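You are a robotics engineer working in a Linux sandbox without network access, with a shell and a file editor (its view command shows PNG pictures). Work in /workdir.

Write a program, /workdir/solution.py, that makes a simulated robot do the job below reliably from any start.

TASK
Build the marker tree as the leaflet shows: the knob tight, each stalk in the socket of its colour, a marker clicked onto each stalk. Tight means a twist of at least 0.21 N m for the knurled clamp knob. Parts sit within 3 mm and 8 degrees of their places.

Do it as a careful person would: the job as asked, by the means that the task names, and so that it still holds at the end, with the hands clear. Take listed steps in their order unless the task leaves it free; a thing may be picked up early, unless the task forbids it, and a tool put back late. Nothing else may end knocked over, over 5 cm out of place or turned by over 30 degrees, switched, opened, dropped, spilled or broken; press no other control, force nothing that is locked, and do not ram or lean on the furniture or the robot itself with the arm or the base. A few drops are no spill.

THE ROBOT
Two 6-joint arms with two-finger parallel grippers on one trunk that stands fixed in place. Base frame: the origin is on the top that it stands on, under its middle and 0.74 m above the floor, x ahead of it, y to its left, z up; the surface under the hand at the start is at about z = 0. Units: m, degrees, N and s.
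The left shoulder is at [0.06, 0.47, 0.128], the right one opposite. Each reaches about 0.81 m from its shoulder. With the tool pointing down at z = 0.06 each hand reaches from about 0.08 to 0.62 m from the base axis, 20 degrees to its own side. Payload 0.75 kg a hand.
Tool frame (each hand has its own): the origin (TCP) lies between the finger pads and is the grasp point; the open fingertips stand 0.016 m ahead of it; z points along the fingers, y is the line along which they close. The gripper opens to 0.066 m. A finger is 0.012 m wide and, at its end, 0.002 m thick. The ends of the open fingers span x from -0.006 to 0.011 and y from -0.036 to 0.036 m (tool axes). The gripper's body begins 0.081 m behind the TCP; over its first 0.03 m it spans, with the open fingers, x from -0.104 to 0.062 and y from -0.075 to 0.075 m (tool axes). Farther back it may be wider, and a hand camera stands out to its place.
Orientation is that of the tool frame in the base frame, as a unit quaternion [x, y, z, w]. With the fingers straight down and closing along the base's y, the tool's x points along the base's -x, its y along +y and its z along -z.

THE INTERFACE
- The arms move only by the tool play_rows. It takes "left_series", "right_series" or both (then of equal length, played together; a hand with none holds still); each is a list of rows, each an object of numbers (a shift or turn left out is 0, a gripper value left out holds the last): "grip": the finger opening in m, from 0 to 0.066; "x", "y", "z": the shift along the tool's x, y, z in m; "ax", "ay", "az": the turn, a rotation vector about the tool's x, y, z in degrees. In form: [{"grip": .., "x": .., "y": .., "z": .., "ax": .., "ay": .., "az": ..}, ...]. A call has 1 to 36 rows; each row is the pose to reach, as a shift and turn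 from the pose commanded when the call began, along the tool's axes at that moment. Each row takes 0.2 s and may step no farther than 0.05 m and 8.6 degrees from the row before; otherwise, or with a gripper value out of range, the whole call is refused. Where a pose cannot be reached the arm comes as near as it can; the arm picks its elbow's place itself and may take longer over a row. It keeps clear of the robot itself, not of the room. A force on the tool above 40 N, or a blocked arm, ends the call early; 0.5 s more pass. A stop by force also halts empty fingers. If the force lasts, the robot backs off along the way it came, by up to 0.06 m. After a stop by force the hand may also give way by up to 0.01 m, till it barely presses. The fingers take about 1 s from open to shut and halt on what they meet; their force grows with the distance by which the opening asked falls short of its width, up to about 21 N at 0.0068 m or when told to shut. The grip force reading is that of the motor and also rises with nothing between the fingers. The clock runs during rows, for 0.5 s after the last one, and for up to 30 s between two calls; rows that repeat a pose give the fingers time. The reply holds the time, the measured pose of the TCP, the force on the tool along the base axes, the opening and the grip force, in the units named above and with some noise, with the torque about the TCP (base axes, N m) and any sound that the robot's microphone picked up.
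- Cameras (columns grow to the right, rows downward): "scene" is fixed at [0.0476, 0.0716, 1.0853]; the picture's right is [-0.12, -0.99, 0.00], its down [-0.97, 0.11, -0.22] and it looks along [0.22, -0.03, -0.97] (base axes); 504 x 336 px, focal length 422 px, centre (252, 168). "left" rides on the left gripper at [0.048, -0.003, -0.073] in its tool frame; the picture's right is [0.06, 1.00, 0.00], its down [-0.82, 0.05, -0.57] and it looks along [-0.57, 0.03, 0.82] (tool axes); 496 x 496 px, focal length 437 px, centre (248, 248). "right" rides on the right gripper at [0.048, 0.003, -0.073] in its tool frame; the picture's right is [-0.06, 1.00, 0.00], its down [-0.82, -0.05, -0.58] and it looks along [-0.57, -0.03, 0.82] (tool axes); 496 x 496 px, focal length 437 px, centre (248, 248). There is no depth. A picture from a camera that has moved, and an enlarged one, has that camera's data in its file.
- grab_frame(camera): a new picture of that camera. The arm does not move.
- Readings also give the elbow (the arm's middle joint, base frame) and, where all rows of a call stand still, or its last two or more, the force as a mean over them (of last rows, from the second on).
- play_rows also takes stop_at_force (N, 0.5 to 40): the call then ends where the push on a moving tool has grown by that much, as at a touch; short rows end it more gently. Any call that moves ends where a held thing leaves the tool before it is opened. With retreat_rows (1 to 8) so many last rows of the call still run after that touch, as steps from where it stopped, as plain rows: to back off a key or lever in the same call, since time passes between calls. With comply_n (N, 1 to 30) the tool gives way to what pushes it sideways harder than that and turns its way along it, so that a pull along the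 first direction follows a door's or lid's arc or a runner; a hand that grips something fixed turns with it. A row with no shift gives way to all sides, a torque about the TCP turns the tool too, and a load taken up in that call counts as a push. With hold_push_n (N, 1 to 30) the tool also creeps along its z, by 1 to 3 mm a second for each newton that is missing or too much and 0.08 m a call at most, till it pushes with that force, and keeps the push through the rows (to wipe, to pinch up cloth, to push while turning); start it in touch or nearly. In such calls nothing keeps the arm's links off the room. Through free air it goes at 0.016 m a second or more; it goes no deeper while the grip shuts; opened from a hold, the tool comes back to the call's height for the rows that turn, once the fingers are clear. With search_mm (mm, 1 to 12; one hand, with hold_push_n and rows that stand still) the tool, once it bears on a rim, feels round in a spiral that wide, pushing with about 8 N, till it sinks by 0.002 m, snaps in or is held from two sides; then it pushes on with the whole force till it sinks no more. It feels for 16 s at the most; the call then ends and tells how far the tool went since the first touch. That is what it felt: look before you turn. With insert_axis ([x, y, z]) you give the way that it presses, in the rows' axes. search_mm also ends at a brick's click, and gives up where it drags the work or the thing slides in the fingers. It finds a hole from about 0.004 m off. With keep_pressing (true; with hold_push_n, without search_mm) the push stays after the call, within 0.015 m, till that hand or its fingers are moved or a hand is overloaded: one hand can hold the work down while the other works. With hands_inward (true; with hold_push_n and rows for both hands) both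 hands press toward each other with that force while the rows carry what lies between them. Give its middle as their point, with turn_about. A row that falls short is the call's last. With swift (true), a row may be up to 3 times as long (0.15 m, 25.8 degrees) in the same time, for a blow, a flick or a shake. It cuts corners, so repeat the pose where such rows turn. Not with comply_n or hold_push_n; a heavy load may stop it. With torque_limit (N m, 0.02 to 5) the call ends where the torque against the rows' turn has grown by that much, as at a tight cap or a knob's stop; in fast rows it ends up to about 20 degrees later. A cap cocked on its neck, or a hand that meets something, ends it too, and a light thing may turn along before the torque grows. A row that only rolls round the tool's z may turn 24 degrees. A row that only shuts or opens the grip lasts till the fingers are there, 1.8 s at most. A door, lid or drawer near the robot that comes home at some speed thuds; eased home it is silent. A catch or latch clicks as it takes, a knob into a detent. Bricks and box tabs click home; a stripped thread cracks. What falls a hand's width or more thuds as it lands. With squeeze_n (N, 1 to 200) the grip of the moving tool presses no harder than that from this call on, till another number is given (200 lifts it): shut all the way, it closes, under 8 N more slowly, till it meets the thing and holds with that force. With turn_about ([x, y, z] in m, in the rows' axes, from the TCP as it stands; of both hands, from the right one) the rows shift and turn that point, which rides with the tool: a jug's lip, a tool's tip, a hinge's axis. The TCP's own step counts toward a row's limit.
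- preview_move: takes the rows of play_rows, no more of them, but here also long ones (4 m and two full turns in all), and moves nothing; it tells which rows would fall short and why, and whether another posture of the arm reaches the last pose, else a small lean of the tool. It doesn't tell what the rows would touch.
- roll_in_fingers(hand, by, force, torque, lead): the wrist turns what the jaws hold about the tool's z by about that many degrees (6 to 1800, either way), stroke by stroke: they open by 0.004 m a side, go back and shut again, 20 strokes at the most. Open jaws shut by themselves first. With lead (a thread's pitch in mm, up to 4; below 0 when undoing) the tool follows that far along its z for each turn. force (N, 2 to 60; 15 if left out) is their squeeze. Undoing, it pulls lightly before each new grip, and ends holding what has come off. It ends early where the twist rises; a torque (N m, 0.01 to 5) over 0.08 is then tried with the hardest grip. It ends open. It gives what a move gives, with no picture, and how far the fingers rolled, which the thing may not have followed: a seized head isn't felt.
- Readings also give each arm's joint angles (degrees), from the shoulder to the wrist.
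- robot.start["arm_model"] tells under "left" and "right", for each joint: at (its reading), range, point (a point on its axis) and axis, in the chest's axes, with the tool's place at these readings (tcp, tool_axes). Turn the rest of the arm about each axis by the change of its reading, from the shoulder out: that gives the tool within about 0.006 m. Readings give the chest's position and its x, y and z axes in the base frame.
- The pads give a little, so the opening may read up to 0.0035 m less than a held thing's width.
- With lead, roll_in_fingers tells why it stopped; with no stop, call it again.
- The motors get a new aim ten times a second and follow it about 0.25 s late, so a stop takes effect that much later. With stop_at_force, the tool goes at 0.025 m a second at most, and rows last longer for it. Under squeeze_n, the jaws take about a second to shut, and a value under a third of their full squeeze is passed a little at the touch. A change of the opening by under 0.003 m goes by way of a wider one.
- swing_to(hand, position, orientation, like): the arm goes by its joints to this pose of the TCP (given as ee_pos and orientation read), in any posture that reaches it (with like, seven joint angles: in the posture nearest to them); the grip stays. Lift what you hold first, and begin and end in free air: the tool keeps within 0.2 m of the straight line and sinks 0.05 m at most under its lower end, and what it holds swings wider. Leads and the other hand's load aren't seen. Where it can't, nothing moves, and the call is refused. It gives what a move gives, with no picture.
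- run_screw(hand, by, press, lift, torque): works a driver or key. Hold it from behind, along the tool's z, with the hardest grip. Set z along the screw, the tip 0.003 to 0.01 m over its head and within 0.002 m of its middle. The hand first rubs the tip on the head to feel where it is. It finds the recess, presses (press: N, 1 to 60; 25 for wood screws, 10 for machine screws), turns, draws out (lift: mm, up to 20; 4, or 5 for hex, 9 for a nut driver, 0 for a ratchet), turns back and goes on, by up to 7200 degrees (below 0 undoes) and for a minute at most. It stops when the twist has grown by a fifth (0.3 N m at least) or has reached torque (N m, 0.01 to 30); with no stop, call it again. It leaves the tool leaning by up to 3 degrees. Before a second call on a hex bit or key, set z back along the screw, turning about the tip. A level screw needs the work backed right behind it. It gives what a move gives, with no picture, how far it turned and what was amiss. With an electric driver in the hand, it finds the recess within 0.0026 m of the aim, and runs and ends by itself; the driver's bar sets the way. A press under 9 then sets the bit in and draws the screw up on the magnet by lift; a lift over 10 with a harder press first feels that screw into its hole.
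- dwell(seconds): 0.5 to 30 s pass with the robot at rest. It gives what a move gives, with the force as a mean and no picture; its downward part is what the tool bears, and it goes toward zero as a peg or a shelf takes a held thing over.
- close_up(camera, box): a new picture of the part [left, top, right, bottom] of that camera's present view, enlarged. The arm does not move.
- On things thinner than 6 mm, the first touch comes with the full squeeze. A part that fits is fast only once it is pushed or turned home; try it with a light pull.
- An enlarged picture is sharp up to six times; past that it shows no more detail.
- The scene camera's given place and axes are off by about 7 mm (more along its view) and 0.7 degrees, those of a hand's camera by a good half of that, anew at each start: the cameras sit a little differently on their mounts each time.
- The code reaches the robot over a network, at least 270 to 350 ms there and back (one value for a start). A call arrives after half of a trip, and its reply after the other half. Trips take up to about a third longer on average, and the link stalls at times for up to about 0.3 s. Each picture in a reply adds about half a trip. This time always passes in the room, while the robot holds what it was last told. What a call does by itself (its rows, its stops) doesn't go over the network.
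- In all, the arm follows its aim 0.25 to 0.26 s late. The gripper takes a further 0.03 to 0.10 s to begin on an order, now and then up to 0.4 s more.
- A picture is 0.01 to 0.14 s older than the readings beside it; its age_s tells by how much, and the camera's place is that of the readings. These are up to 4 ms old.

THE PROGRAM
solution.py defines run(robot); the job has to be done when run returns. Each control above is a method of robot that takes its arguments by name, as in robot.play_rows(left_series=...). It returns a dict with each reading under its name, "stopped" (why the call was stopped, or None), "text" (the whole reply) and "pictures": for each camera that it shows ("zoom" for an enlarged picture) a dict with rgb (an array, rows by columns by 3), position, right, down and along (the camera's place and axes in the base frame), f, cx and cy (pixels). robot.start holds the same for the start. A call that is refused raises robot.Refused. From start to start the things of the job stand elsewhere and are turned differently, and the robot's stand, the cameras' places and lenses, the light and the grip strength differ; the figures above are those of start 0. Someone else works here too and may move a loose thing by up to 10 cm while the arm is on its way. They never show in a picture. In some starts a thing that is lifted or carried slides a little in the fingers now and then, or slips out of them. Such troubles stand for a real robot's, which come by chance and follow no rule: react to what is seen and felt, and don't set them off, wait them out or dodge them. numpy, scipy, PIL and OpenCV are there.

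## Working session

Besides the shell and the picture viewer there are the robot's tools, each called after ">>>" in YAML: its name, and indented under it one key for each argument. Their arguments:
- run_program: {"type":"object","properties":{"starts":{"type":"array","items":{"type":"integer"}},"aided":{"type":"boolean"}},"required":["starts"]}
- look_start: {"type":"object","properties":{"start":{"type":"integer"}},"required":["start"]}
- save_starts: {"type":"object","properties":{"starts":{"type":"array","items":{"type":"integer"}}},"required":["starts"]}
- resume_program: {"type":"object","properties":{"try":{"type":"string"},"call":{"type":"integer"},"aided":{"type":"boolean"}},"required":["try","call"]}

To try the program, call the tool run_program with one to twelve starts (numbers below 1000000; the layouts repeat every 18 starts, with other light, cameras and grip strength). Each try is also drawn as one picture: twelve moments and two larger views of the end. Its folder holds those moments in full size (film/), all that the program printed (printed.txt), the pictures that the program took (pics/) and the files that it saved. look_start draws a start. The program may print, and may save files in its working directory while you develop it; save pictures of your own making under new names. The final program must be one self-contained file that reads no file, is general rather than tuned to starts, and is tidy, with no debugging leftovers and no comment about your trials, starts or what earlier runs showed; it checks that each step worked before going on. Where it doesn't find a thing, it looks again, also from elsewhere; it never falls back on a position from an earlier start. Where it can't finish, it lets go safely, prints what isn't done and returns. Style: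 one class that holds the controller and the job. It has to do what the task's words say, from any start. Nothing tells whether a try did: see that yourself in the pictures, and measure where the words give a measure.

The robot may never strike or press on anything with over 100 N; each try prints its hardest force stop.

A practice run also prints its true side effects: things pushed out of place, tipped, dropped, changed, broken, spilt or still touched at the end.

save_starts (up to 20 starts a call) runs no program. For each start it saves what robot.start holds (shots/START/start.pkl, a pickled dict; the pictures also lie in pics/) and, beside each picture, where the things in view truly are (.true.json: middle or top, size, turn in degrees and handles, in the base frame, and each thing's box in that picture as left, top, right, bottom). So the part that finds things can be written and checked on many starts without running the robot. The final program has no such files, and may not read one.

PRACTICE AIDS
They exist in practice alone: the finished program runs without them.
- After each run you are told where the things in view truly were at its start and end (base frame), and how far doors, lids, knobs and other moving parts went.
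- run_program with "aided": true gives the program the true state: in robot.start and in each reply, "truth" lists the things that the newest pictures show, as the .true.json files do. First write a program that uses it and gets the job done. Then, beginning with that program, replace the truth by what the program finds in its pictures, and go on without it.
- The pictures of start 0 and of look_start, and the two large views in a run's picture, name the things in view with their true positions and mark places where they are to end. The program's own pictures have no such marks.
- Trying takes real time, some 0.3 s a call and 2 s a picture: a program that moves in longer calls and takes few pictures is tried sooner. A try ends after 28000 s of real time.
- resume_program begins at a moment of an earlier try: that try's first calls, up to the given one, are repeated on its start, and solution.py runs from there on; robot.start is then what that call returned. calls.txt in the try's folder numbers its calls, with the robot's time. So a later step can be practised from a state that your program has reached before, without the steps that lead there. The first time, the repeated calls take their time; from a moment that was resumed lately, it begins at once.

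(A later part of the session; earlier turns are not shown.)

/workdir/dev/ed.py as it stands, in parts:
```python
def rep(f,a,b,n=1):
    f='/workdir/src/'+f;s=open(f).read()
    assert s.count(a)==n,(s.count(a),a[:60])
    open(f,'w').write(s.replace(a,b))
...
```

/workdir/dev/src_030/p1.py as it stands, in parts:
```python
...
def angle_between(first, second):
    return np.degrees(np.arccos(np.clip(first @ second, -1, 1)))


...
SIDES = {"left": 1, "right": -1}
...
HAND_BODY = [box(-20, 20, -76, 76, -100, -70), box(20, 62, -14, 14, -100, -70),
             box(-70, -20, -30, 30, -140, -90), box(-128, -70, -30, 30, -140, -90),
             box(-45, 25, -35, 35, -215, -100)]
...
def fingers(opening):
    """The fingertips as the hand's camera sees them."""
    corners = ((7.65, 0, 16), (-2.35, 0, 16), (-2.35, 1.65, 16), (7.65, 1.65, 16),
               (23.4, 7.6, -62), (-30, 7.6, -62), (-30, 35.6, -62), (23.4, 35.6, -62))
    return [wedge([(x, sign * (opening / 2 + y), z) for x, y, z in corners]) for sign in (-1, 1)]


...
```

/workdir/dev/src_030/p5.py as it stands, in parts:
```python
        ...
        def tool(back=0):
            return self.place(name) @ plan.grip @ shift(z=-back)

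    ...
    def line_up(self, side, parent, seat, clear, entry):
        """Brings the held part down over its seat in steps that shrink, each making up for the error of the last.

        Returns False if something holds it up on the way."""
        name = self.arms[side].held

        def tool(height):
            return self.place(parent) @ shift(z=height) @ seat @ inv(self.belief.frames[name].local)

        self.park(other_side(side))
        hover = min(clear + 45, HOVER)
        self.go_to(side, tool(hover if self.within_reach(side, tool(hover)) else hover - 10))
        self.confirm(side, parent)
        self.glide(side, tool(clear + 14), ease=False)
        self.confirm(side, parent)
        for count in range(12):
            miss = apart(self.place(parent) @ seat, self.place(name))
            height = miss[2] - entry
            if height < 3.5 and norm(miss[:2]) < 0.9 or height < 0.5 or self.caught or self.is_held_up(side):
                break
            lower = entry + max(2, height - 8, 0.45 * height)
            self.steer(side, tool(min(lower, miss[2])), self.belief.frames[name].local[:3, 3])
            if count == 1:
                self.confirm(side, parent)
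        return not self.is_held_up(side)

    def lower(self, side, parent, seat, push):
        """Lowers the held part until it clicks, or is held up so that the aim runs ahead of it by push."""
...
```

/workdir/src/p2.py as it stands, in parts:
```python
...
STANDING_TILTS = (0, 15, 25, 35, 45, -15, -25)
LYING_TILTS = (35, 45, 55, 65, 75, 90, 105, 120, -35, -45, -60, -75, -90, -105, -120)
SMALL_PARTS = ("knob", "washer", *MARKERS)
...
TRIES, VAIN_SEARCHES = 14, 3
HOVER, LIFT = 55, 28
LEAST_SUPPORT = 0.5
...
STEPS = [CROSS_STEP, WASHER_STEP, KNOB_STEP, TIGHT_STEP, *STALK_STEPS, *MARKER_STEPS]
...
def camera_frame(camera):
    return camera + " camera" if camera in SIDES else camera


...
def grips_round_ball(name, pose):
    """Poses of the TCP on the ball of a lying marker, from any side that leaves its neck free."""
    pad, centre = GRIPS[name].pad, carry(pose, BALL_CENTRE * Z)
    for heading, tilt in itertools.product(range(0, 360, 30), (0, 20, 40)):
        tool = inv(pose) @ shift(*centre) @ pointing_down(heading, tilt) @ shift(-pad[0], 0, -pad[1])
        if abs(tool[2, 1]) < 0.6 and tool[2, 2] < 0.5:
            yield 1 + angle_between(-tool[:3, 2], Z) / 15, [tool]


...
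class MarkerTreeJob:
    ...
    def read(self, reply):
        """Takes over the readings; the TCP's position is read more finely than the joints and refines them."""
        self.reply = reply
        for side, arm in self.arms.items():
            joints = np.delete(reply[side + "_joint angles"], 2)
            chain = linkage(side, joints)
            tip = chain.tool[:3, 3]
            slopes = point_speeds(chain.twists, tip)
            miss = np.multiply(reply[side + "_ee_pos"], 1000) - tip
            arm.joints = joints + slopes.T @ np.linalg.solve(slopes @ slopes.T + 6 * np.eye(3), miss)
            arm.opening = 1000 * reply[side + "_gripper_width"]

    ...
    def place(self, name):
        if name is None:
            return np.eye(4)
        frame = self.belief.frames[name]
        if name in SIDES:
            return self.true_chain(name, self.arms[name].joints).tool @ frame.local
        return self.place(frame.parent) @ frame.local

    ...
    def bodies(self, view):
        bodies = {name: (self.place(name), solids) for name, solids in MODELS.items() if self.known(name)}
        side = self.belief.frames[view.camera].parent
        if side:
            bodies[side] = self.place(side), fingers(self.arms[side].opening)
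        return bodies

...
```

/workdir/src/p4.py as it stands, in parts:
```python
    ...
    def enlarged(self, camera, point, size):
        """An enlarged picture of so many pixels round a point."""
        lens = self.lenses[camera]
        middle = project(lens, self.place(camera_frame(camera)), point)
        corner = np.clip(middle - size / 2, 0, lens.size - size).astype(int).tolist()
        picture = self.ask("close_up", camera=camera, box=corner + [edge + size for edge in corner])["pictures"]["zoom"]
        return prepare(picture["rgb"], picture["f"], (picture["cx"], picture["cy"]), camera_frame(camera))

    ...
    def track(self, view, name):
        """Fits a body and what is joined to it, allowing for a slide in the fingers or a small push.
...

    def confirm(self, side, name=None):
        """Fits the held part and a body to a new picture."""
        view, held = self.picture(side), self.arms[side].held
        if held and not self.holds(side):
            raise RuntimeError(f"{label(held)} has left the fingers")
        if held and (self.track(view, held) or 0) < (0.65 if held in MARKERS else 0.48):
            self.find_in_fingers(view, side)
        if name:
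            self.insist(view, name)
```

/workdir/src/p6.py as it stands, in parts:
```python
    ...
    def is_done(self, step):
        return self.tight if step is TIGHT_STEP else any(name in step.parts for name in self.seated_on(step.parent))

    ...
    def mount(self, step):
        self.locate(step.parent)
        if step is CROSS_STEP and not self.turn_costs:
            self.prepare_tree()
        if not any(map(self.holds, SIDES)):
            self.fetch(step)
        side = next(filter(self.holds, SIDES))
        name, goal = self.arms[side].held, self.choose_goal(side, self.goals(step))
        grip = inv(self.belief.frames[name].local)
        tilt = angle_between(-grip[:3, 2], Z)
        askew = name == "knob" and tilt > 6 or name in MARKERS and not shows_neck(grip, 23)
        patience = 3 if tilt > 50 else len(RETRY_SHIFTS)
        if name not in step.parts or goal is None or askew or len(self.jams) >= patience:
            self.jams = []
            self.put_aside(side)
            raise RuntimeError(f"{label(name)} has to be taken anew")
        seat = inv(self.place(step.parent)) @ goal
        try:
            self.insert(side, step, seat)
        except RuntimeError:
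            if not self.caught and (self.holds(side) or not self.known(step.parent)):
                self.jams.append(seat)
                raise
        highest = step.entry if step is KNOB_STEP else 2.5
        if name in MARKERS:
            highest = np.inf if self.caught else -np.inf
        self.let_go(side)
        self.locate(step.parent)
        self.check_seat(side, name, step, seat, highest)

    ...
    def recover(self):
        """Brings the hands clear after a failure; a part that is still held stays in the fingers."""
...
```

```bash
cd /workdir && awk '/FORCED drop green/{f=1} /STEP a marker/{f=0} f' runs/033_start40/dev.txt | grep -E "PLAN|FAIL|LINED|LOWERED|find.*True|SEAT" | cut -c1-115; echo; awk '/FORCED drop red/{f=1} /STEP a marker/{f=0} f' runs/033_start47/dev.txt | grep -E "PLAN|FAIL|LINED|LOWERED|find.*True|SEAT" | cut -c1-115
```

```text
[324 t775 r1138] FAIL forced drop
[329 t784 r1150]   find l green True [366.5   1.1  16.4] tilt 95 sup 0.79
[329 t784 r1151] PLAN green left 8.7 tilt 75 [366.5   1.1  16.4]
[351 t847 r1225] LINED True [ 0.4  0.8 17.4 -0.1  0.2  0.4] open 13.6 lead 1.6
[353 t850 r1230] LOWERED [ 1.  -0.9 17.3 -1.2  0.7  0.5] open 13.6 [-5.6, 7.5, 7.2]
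[354 t850 r1233] FAIL the green stalk did not go home
[366 t878 r1276] LINED True [ 0.7 -0.5 18.6  0.   0.   0.2] open 13.6 lead 4.9
[368 t881 r1282] LOWERED [ 1.  -0.2 18.5 -1.   0.3  0.2] open 13.6 [-1.4, 4.3, 11.6]
[369 t881 r1285] FAIL the green stalk did not go home
[381 t913 r1342] LINED True [ 0.4  0.5 18.6  0.4 -0.4 -0.9] open 13.6 lead 2.0
[383 t916 r1347] LOWERED [ 2.1  0.  18.6 -0.5 -0.3  1. ] open 13.6 [-1.1, 5.4, 9.0]
[384 t916 r1351] FAIL the green stalk did not go home
[393 t942 r1390] LINED True [-0.2  0.2  6.1 -0.   0.2 -0. ] open 13.6 lead 1.3
[397 t948 r1395] LOWERED [ 0.6 -0.3  0.3 -0.1  0.2  0. ] open 13.6 [-1.9, -0.3, 24.0]
[400 t952 r1400] FAIL the green stalk has to be taken anew
[402 t958 r1403] PLAN green left 7.8 tilt 65 [273.6 295.6   7.3]
[422 t1005 r1463] LINED True [ 0.2  0.1 18.1  0.   0.  -0.1] open 13.6 lead 1.9
[424 t1008 r1468] LOWERED [ 0.5 -0.6 17.6 -0.9  0.2 -0. ] open 13.6 [2.1, 0.3, 11.3]
[425 t1008 r1471] FAIL the green stalk did not go home
[435 t1037 r1513] LINED True [ 0.1 -0.1 17.4 -0.3  0.  -0.2] open 13.6 lead 1.0
[437 t1040 r1520] LOWERED [ 0.5 -1.2 17.3 -1.4  0.4 -0.2] open 13.6 [-1.2, 5.2, 11.3]
[438 t1040 r1523] FAIL the green stalk did not go home
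[449 t1069 r1570] LINED True [ 0.3 -0.1 18.6 -0.3 -0.8 -0.5] open 13.6 lead 1.9
[451 t1072 r1575] LOWERED [ 1.5 -0.6 17.1 -1.1 -0.7  1.6] open 13.6 [1.0, 0.7, 8.6]
[452 t1072 r1578] FAIL the green stalk did not go home
[463 t1105 r1624] LINED True [ 0.6 -0.8  3.4  0.5 -0.3  0.1] open 13.6 lead 1.7
[466 t1109 r1627] LOWERED [ 1.8 -0.3  1.8  0.2 -0.7 -0.3] open 13.6 [-6.6, 2.8, 11.8]
[469 t1113 r1634] FAIL the green stalk is not where it was
[579 t1460 r1956] FAIL the green stalk is nowhere to be seen
[584 t1473 r1966]   find l green True [446.3 272.5   7.4] tilt 90 sup 0.77
[584 t1473 r1966] PLAN green left 7.6 tilt 55 [446.3 272.5   7.4]
[603 t1521 r2021] LINED True [-0.7 -0.1 19.   0.4 -0.  -0.2] open 13.6 lead 3.4
[606 t1531 r2032] LOWERED [ 0.8 -1.1 15.4 -0.7  0.1 -0.3] open 13.6 [1.7, -0.3, 10.4]
[607 t1531 r2034] FAIL the green stalk did not go home
[616 t1549 r2066] LINED True [-0.6  0.1 18.4  0.2  0.1  0.1] open 13.6 lead 1.7
[622 t1562 r2088] LOWERED [-0.6 -1.  -0.3 -0.2  0.5  0.2] open 13.6 [-1.2, 3.6, 9.0]
[626 t1568 r2099] SEAT green [ 0.1  0.1 -0.3  0.2  4.7 -0. ]

[200 t480 r747] FAIL forced drop
[209 t511 r797]   find r red True [356.9 -27.5   3.9] tilt 90 sup 0.66
[209 t511 r798] PLAN red right 11.3 tilt 90 [356.9 -27.5   3.9]
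[214 t530 r818]   find r red True [414.  -46.    5.3] tilt 88 sup 0.85
[214 t530 r818] FAIL the red stalk rests otherwise than it seemed
[216 t537 r824] PLAN yellow right 3.7 tilt 0 [ 252.1 -179.8    6.4]
[231 t569 r860] FAIL forced drop
[236 t578 r879]   find r yellow True [ 377.8 -119.9    3.4] tilt 91 sup 0.63
[249 t608 r918] FAIL no hand can bring the yellow stalk to its seat
[251 t616 r924] PLAN blue right 5.4 tilt 25 [ 270.7 -282.9    6.2]
[272 t652 r966] LINED True [-0.6  0.7 16.7 -0.  -0.1  0.2] open 13.8 lead 6.4
[278 t660 r977] LOWERED [ 0.7  2.4  0.3  0.8 -0.4  0.3] open 13.8 [-0.5, 3.8, 10.8]
[282 t665 r984] SEAT blue [-0.3 -0.3  0.2 -1.   0.5 -0. ]
[282 t665 r985] PLAN green left 5.4 tilt 25 [ 243.7 -128.5    6.3]
[301 t708 r1028] LINED True [-0.2  0.4 19.1 -0.5 -0.1  0. ] open 13.4 lead 2.5
[308 t719 r1048] LOWERED [ 1.2 -2.6 -0.2 -1.4 -0.8  0.3] open 13.4 [-1.2, 2.1, 13.4]
[312 t724 r1057] SEAT green [ 0.1  0.3 -0.8  0.   0.8 -0. ]
[312 t724 r1058] PLAN red left 9.6 tilt 60 [414.  -45.8   5.5]
[315 t736 r1074]   find l red True [355.3 -20.4   6.6] tilt 90 sup 0.72
[315 t736 r1074] FAIL the red stalk rests otherwise than it seemed
[317 t743 r1079] PLAN red right 11.0 tilt 90 [355.3 -20.4   6.6]
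[325 t769 r1109]   find r red True [422.3 -39.7   6.1] tilt 88 sup 0.75
[325 t769 r1109] FAIL the red stalk is not where it was
[327 t777 r1114] PLAN yellow right 12.8 tilt 65 [ 374.8 -123.5    7.7]
[350 t836 r1176] LINED True [ 0.  -0.8 18.4 -0.6  0.  -0.1] open 13.8 lead 1.5
[352 t838 r1180] LOWERED [ 0.6  1.5 16.2  0.2 -0.3 -0.1] open 13.8 [-1.9, -4.7, 7.3]
[353 t838 r1182] FAIL the yellow stalk did not go home
[365 t859 r1210] LINED True [ 0.3 -1.1 17.  -0.3 -0.  -0.3] open 13.8 lead 1.8
[367 t862 r1215] LOWERED [ 0.2  0.8 15.7  0.4 -0.7 -0.2] open 13.8 [-2.7, -3.9, 7.8]
[368 t862 r1216] FAIL the yellow stalk did not go home
[379 t894 r1257] LINED True [-0.4 -0.3 19.5 -0.1 -0.   0.3] open 13.8 lead 3.1
[382 t898 r1264] LOWERED [-0.5  2.  15.5  1.6  0.2  2.6] open 13.8 [-0.8, -6.7, 10.5]
[383 t898 r1268] FAIL the yellow stalk did not go home
[396 t938 r1332] LINED True [ 0.4  0.2  5.9 -0.1  0.5 -0.2] open 13.8 lead 1.8
[400 t943 r1337] LOWERED [ 0.5  2.7  0.9  0.8  0.9 -0.6] open 13.8 [-6.5, -3.5, 9.4]
[403 t948 r1344] FAIL the yellow stalk has to be taken anew
[415 t963 r1371] PLAN red right 20.0 tilt 75 [422.1 -39.8   6. ]
[435 t1023 r1429] LINED True [ 0.5 -0.6  5.  -0.3 -0.2 -0.3] open 13.8 lead 1.1
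[438 t1028 r1434] LOWERED [ 0.9 -0.5  0.9  0.1 -0.1 -0.3] open 13.8 [-0.5, -4.2, 15.9]
[441 t1032 r1440]   find r red True [191.1 -45.    7.3] tilt 90 sup 0.81
[441 t1032 r1440] FAIL the red stalk is not where it was
[443 t1039 r1444] PLAN red right 11.5 tilt 60 [191.1 -45.    7.3]
[463 t1090 r1498] LINED True [-0.4 -0.  19.6  0.   0.4 -0.3] open 13.8 lead 0.7
[470 t1103 r1515] LOWERED [ 1.5  0.7 -1.3  0.6 -0.4 -0.3] open 13.8 [-2.8, -6.4, 11.7]
[474 t1109 r1526] SEAT red [ 0.1 -0.2 -1.7 -0.1  1.3  0. ]
[474 t1109 r1526] PLAN yellow right 2.0 tilt 0 [ 399.8 -176.5    0.2]
[493 t1153 r1576] LINED True [-0.2  0.4 19.7 -0.4  0.2  0. ] open 13.8 lead 4.9
[499 t1165 r1593] LOWERED [-0.1  0.2  0.8 -0.2  0.2  0.2] open 13.8 [0.4, 4.3, 12.3]
[503 t1171 r1604] SEAT yellow [ 0.  -0.1  0.5  0.2 -0.5 -0. ]
```

```bash
cd /workdir && export OMP_NUM_THREADS=1 OPENBLAS_NUM_THREADS=1 PYTHONPATH=$PYTHONPATH:/workdir/dev; cp -r src dev/src_033; python3 - <<'E'
from ed import rep,between
rep('p2.py','LYING_TILTS = (35, 45, 55, 65, 75, 90, 105, 120, -35, -45, -60, -75, -90, -105, -120)','LYING_TILTS = (35, 45, 55, 65, 75, 90, 105, 120, 135, -35, -45, -60, -75, -90, -105, -120, -135)')
rep('p2.py','itertools.product(range(0, 360, 30), (0, 20, 40)):','itertools.product(range(0, 360, 30), (0, 20, 40, 55, -40)):')
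rep('p2.py','abs(tool[2, 1]) < 0.6 and tool[2, 2] < 0.5','abs(tool[2, 1]) < 0.6 and tool[2, 2] < 0.65')
rep('p2.py','''        side = self.belief.frames[view.camera].parent
        if side:
            bodies[side] = self.place(side), fingers(self.arms[side].opening)
''','''        for side, arm in self.arms.items():
            if view.camera == camera_frame(side):
                bodies[side] = self.place(side), fingers(arm.opening)
            elif view.camera == "scene" and arm.held:
                bodies[side] = self.place(side), fingers(arm.opening) + HAND_BODY
''')
rep('p4.py','''    def confirm(self, side, name=None):
''','''    def grip_tilt(self, side):
        """The angle between the fingers and the axis of the part that they hold."""
        return angle_between(-self.belief.frames[self.arms[side].held].local[:3, 2], Z)

    def sight_from_above(self, side, name):
        """Fits a held part and the body below it to the scene camera, which sees past a hand that comes in level."""
        held = self.arms[side].held
        view = self.enlarged("scene", self.place(held)[:3, 3], 84)
        self.track(view, name)
        self.track(view, held)

    def confirm(self, side, name=None):
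''')
rep('p5.py','''            if count == 1:
                self.confirm(side, parent)
''','''            if count == 1:
                self.confirm(side, parent)
            if count in (0, 1) and parent and self.grip_tilt(side) > STEEP:
                self.sight_from_above(side, parent)
''')
rep('p2.py','HOVER, LIFT = 55, 28','HOVER, LIFT, STEEP = 55, 28, 50')
rep('p6.py','''        grip = inv(self.belief.frames[name].local)
        tilt = angle_between(-grip[:3, 2], Z)
''','''        grip, tilt = inv(self.belief.frames[name].local), self.grip_tilt(side)
''')
rep('p6.py','3 if tilt > 50 else','3 if tilt > STEEP else')
E
ls runs/033_start40/m_3[2-9]*.pkl runs/033_start40/m_4[0-5]*.pkl runs/033_start47/m_3[2-9]*.pkl | xargs -n1 basename | tr '\n' ' '
cat > dev/jone.py <<'E'
def job(d):
    d.jams=[]
    side=next(filter(d.holds,SIDES));name=d.arms[side].held
    step=[s for s in STEPS if name in s.parts and not d.is_done(s)][0]
    for i in range(3):
        try: d.mount(step);print('ok at try',i+1);break
        except RuntimeError as e: print(e);d.recover()
E
dev/build.sh jone runs/033_start40/m_356.pkl
```

```text
m_326.pkl m_356.pkl m_371.pkl m_386.pkl m_402.pkl m_427.pkl m_440.pkl m_454.pkl m_327.pkl m_355.pkl m_370.pkl m_385.pkl 
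```

```bash
cd /workdir; ls; cat dev/build.sh; wc -l src/*.py; diff -r src dev/src_033 | head -200
```

```text
__pycache__
dev
pics
runs
shots
solution.py
src
start0
v
#!/bin/bash
# build.sh [job [state.pkl ...]]
cd /workdir; if [ -z "$1" ]; then cat src/p?.py > solution.py; else cat src/p[1-8].py dev/tail.py dev/lib.py dev/$1.py > solution.py; shift
python3 - "$@" >> solution.py <<'P'
import sys,zlib,base64
print('STATES=',{None:base64.b64encode(zlib.compress(open(f,'rb').read())).decode() for f in sys.argv[1:]})
P
fi; python3 -m py_compile solution.py
   485 src/p1.py
   499 src/p2.py
   292 src/p3.py
   239 src/p4.py
   239 src/p5.py
   227 src/p6.py
     3 src/p9.py
  1984 total
diff -r src/p2.py dev/src_033/p2.py
15c15
< LYING_TILTS = (35, 45, 55, 65, 75, 90, 105, 120, 135, -35, -45, -60, -75, -90, -105, -120, -135)
---
> LYING_TILTS = (35, 45, 55, 65, 75, 90, 105, 120, -35, -45, -60, -75, -90, -105, -120)
23c23
< HOVER, LIFT, STEEP = 55, 28, 50
---
> HOVER, LIFT = 55, 28
105c105
<     for heading, tilt in itertools.product(range(0, 360, 30), (0, 20, 40, 55, -40)):
---
>     for heading, tilt in itertools.product(range(0, 360, 30), (0, 20, 40)):
107c107
<         if abs(tool[2, 1]) < 0.6 and tool[2, 2] < 0.65:
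---
>         if abs(tool[2, 1]) < 0.6 and tool[2, 2] < 0.5:
293,297c293,295
<         for side, arm in self.arms.items():
<             if view.camera == camera_frame(side):
<                 bodies[side] = self.place(side), fingers(arm.opening)
<             elif view.camera == "scene" and arm.held:
<                 bodies[side] = self.place(side), fingers(arm.opening) + HAND_BODY
---
>         side = self.belief.frames[view.camera].parent
>         if side:
>             bodies[side] = self.place(side), fingers(self.arms[side].opening)
diff -r src/p4.py dev/src_033/p4.py
220,230d219
<     def grip_tilt(self, side):
<         """The angle between the fingers and the axis of the part that they hold."""
<         return angle_between(-self.belief.frames[self.arms[side].held].local[:3, 2], Z)
< 
<     def sight_from_above(self, side, name):
<         """Fits a held part and the body below it to the scene camera, which sees past a hand that comes in level."""
<         held = self.arms[side].held
<         view = self.enlarged("scene", self.place(held)[:3, 3], 84)
<         self.track(view, name)
<         self.track(view, held)
< 
diff -r src/p5.py dev/src_033/p5.py
89,90d88
<             if count in (0, 1) and parent and self.grip_tilt(side) > STEEP:
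<                 self.sight_from_above(side, parent)
diff -r src/p6.py dev/src_033/p6.py
124c124,125
<         grip, tilt = inv(self.belief.frames[name].local), self.grip_tilt(side)
---
>         grip = inv(self.belief.frames[name].local)
>         tilt = angle_between(-grip[:3, 2], Z)
126c127
<         patience = 3 if tilt > STEEP else len(RETRY_SHIFTS)
---
>         patience = 3 if tilt > 50 else len(RETRY_SHIFTS)
```

>>> resume_program:
  try: "033_start40"
  call: 356

```text
start 40: the program ran to its end; ended at 928 s after 37 calls; force stops 0; side effects: none; picture: runs/034_start40/film.png
truly, at the start (base frame, m): marker foot middle [0.159, 0.019, 0.038], turned -98.0 degrees; marker cross middle [0.332, 0.385, 0.011], turned -41.0 degrees; thick washer middle [0.316, 0.042, 0.005], turned -128.0 degrees; marker stalk middle [0.272, -0.236, 0.04], turned -89.0 degrees; marker stalk middle [0.27, -0.132, 0.07], turned -89.0 degrees; marker stalk middle [0.274, -0.288, 0.06], turned -89.0 degrees; marker stalk middle [0.271, -0.184, 0.05], turned -89.0 degrees; knurled clamp knob middle [0.269, -0.048, 0.008], turned -35.0 degrees; reflecting marker middle [0.326, 0.144, 0.016], turned 38.0 degrees; reflecting marker middle [0.39, 0.093, 0.016], turned -8.0 degrees; reflecting marker middle [0.351, -0.084, 0.016], turned 124.0 degrees; reflecting marker middle [0.109, -0.135, 0.016], turned -119.0 degrees; leaflet middle [0.553, 0.015, 0.133], turned -90.0 degrees; marker rack middle [0.239, -0.21, 0.01], turned -89.0 degrees; tape measure middle [0.575, -0.425, 0.033], turned -70.0 degrees
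truly, at the end (base frame, m): marker foot middle [0.159, 0.015, 0.038], turned -98.0 degrees; marker cross middle [0.163, 0.008, 0.061], turned -97.0 degrees; thick washer middle [0.16, 0.015, 0.064], turned -170.0 degrees; marker stalk middle [0.149, -0.069, 0.089], turned -63.0 degrees; marker stalk middle [0.219, 0.008, 0.119], turned -92.0 degrees; marker stalk middle [0.168, 0.087, 0.109], turned -18.0 degrees; marker stalk middle [0.107, 0.021, 0.099], turned 54.0 degrees; knurled clamp knob middle [0.159, 0.015, 0.077], turned -50.0 degrees; reflecting marker middle [0.326, 0.144, 0.016], turned 38.0 degrees; reflecting marker middle [0.39, 0.093, 0.016], turned -8.0 degrees; reflecting marker middle [0.351, -0.084, 0.016], turned 124.0 degrees; reflecting marker middle [0.109, -0.135, 0.016], turned -119.0 degrees; marker rack middle [0.239, -0.211, 0.01], turned -89.0 degrees; leaflet middle [0.553, 0.015, 0.133], turned -90.0 degrees; front plate middle [0.285, -0.91, 0.019], turned -90.0 degrees; plate rest middle [0.285, -0.91, 0.007], turned -90.0 degrees
the green stalk did not go home
ok at try 2
```

```bash
cd /workdir; cat runs/034_start40/printed.txt; ls runs/034_start40 runs/034_start40/pics | head -80; grep -E "LINED|LOWERED|SEAT|FAIL|see |STEP" runs/034_start40/dev.txt | cut -c1-220 | head -60; cat dev/jone.py
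```

```text
the green stalk did not go home
ok at try 2
runs/034_start40:
calls.txt
dev.txt
film
film.png
log.pkl
m_000.pkl
m_017.pkl
moves.pkl
o002.jpg
o004.jpg
o006.jpg
o008.jpg
o009.jpg
o015.jpg
o017.jpg
o019.jpg
o021.jpg
o023.jpg
o025.jpg
o026.jpg
o034.jpg
o037.jpg
pics
printed.txt
s002.pkl
s004.pkl
s008.pkl
s015.pkl
s017.pkl
s019.pkl
s021.pkl
s025.pkl
s034.pkl
s037.pkl
solution.py

runs/034_start40/pics:
402_left.json
402_left.png
405_left.json
405_left.png
407_left.json
407_left.png
409_zoom.json
409_zoom.png
411_left.json
411_left.png
412_zoom.json
412_zoom.png
418_left.json
418_left.png
420_left.json
420_left.png
422_left.json
422_left.png
424_left.json
424_left.png
426_zoom.json
426_zoom.png
429_left.json
429_left.png
430_zoom.json
430_zoom.png
438_left.json
438_left.png
441_left.json
441_left.png
[0 t855 r0] STEP the green stalk in its socket
[2 t858 r5]   see l green True sup 0.61 chi 0 [ 0.1 -0.   0.  -0.  -0.2  0. ] [211.2   0.4 114.5]
[2 t858 r5]   see l green True sup 0.72 chi 2 [ 0.6 -0.  -0.4  0.4 -5.3 -0.4] [210.8   0.2 114.1]
[2 t858 r5]   see l yellow True sup 0.66 chi 1 [ 0.   0.7 -0.3 -0.  -0.   0. ] [100.3  18.4  55.1]
[2 t858 r5]   see l red True sup 0.88 chi 1 [ 0.1  0.7 -0.2 -0.1  0.   0. ] [140.6 -74.3  55.6]
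[4 t862 r10]   see l green True sup 0.75 chi 0 [ 0.2  0.1  0.   0.1 -0.2  0. ] [212.    0.6  89. ]
[4 t862 r11]   see l green True sup 0.73 chi 0 [ 1.   0.2 -0.1  0.3 -1.8  0. ] [211.3   0.2  88.9]
[4 t862 r11]   see l yellow False sup 0.49 chi 1 [ 0.  0.  0.  0. -0.  0.] [100.6  18.5  55.1]
[4 t862 r11]   see l red True sup 0.77 chi 3 [ 0.1 -0.1  0.5  0.1 -0.  -0. ] [140.5 -74.4  55.6]
[4 t862 r12]   see l yellow True sup 0.62 chi 15 [-4.2  4.3  1.4  0.1  0.   0.6] [94.7 17.7 55.2]
[4 t862 r12]   see l red True sup 0.73 chi 18 [ 1.4  5.  -0.6  0.1 -0.   0.4] [141.2 -74.2  55.5]
[6 t866 r16]   see s cross True sup 0.75 chi 30 [-1.9 -0.2  0.3 -0.  -0.1  1.6] [152.6  12.3  49.6]
[6 t866 r16]   see s blue True sup 0.84 chi 8 [ 0.  -0.6 -0.1  0.3 -0.6  0.1] [160.7  84.2  56.4]
[6 t866 r16]   see s yellow True sup 0.81 chi 8 [ 0.1 -0.6 -0.5  0.  -0.1  0.1] [101.2  18.9  55.1]
[6 t866 r16]   see s foot True sup 0.84 chi 10 [ 0.3  0.8  0.1 -0.   0.   0.3] [154.6  13.4   0.5]
[6 t866 r17]   see s green True sup 0.69 chi 7 [ 0.7  0.6 -0.5 -0.1 -0.7 -0.2] [212.3   1.6  80.3]
[6 t866 r17]   see s green True sup 0.72 chi 3 [ 2.3  0.7 -1.9  0.9 -8.4 -0. ] [210.8   0.7  78.9]
[8 t869 r20]   see l green True sup 0.74 chi 0 [ 0.  0.  0.  0. -0.  0.] [212.    5.1  75.3]
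[8 t869 r21]   see l green True sup 0.73 chi 0 [ 0.5  0.1  0.   0.1 -0.9  0. ] [211.6   4.8  75.3]
[8 t869 r21]   see l red True sup 0.73 chi 1 [ 0.2 -0.3 -0.   0.1  0.  -0. ] [143.2 -72.6  55.2]
[8 t869 r21]   see l yellow False sup 0.40 chi 7 [-0. -0.  0.  0.  0. -0.] [101.4  19.2  54.9]
[8 t869 r21]   see l knob True sup 0.79 chi 12 [-0.7  0.1  0.2 -0.1 -0.   0. ] [153.2  12.2  68.9]
[8 t869 r21]   see l cross True sup 0.53 chi 9 [ 0.1  0.1  0.2 -0.2  0.1  0.3] [153.3  12.9  49.5]
[8 t869 r22]   see l red True sup 0.73 chi 0 [ 0.5 -1.4  0.   0.  -0.  -0.4] [142.2 -73.5  55.2]
[8 t869 r22]   see l yellow False sup 0.43 chi 0 [ 0.  0.  0. -0.  0.  0.] [101.   18.5  54.9]
[8 t869 r22]   see l knob True sup 0.81 chi 15 [-2.1  0.6  0.1  0.1 -0.   0.8] [153.5  12.8  69. ]
[8 t869 r22]   see l cross False sup 0.43 chi 9 [ 0.  0.  0.  0. -0. -0.] [153.4  13.7  49.5]
[9 t869 r26]   see s cross True sup 0.79 chi 0 [-0.1  0.  -0.  -0.  -0.   0. ] [153.3  13.   49.5]
[9 t869 r26]   see s foot True sup 0.82 chi 2 [ 0.1  0.2  0.  -0.  -0.   0.1] [154.8  13.6   0.5]
[9 t869 r26]   see s yellow True sup 0.83 chi 0 [ 0.1 -0.1 -0.1 -0.  -0.   0. ] [101.9  19.6  54.6]
[9 t869 r26]   see s blue True sup 0.79 chi 1 [-0.   0.1 -0.1  0.1 -0.1 -0. ] [161.3  84.7  55.9]
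[9 t869 r26]   see s green True sup 0.67 chi 1 [-0.  -0.   0.1  0.  -0.3 -0. ] [212.1   4.9  75.3]
[9 t869 r26]   see s green True sup 0.74 chi 2 [ 3.7  0.5 -0.4  0.7 -8.8 -0. ] [208.9   3.   74.9]
[10 t875 r29] LINED True [ 0.2  0.3 19.2 -0.1 -0.2 -0.1] open 13.6 lead 4.2
[14 t881 r41] LOWERED [ 1.4  0.1  8.4 -0.9  0.4 -0. ] open 13.6 [-3.1, 6.7, 10.0]
[15 t881 r43]   see l green True sup 0.78 chi 0 [ 0.  0.  0. -0.  0.  0.] [214.5   6.5  63.2]
[15 t881 r43]   see l green True sup 0.79 chi 0 [ 0.4  0.  -0.1  0.1 -0.9  0. ] [214.2   6.3  63.1]
[15 t881 r43] FAIL the green stalk did not go home
[17 t885 r52]   see l green False sup 0.47 chi 0 [ 0. -0. -0.  0.  0.  0.] [205.5   7.3  75.2]
[17 t885 r52]   see l green True sup 0.67 chi 1 [-1.5  0.6 -0.3  0.8  2.1  0.1] [207.1   7.4  74.9]
[17 t885 r52] STEP the green stalk in its socket
[19 t889 r60]   see l green True sup 0.59 chi 2 [ 0.7 -0.  -0.1  0.1 -1.6 -0.1] [212.6   5.4 113.2]
[19 t889 r60]   see l green True sup 0.58 chi 0 [ 0.4 -0.1 -0.3  0.  -2.  -0.1] [212.9   5.5 113. ]
[19 t889 r61]   see l yellow True sup 0.73 chi 4 [-1.2 -0.5 -0.2 -0.  -0.   0.1] [101.8  19.4  54.7]
[19 t889 r61]   see l red True sup 0.92 chi 1 [ 0.2  0.4 -0.   0.   0.   0. ] [143.5 -72.4  55.1]
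[19 t889 r61]   see l blue False sup 0.21 chi 6 [ 0. -0. -0.  0.  0. -0.] [161.2  84.6  55.9]
[19 t889 r61]   see l yellow True sup 0.77 chi 6 [-7.6  7.5  0.9  0.1  0.1  1. ] [91.7 18.  54.6]
[19 t889 r61]   see l red True sup 0.96 chi 18 [ 3.4 11.9 -1.2  0.1  0.1  1.4] [147.  -71.5  55. ]
[19 t889 r61]   see l blue False sup 0.00 chi 0 [ 0.  0. -0. -0.  0.  0.] [158.   86.1  55.9]
[21 t894 r67]   see l green True sup 0.55 chi 0 [-0.2 -0.  -0.  -0.   0.1 -0. ] [213.    4.3  87.2]
[21 t894 r68]   see l green True sup 0.58 chi 0 [-0.3 -0.1 -0.1 -0.2 -0.4  0. ] [213.1   4.4  87.1]
[21 t894 r68]   see l yellow True sup 0.56 chi 1 [-0.2  0.   0.3  0.   0.   0. ] [101.8  19.4  54.7]
[21 t894 r68]   see l red True sup 0.82 chi 3 [ 0.1  0.   0.3  0.  -0.1  0. ] [143.5 -72.4  55.1]
[21 t894 r68]   see l knob False sup 0.16 chi 8 [-0.  0. -0.  0. -0.  0.] [153.4  12.3  68.8]
[21 t894 r68]   see l blue False sup 0.00 chi 0 [ 0. -0.  0. -0. -0.  0.] [161.2  84.6  56. ]
[21 t894 r69]   see l yellow True sup 0.64 chi 14 [-2.9  3.5  1.2  0.1  0.   0.3] [97.5 19.1 54.7]
[21 t894 r69]   see l red True sup 0.84 chi 15 [ 1.7  3.8 -0.4  0.1 -0.1  0. ] [143.8 -72.5  55.1]
[21 t894 r69]   see l knob False sup 0.09 chi 4 [0. 0. 0. 0. 0. 0.] [153.1  12.4  68.8]
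[21 t894 r69]   see l blue False sup 0.00 chi 0 [-0.  0.  0. -0. -0. -0.] [160.5  84.7  56. ]
[23 t899 r75]   see s cross False sup 0.30 chi 1 [-0.  0.  0. -0.  0.  0.] [153.3  12.9  49.5]
def job(d):
    d.jams=[]
    side=next(filter(d.holds,SIDES));name=d.arms[side].held
    step=[s for s in STEPS if name in s.parts and not d.is_done(s)][0]
    for i in range(3):
        try: d.mount(step);print('ok at try',i+1);break
        except RuntimeError as e: print(e);d.recover()
```

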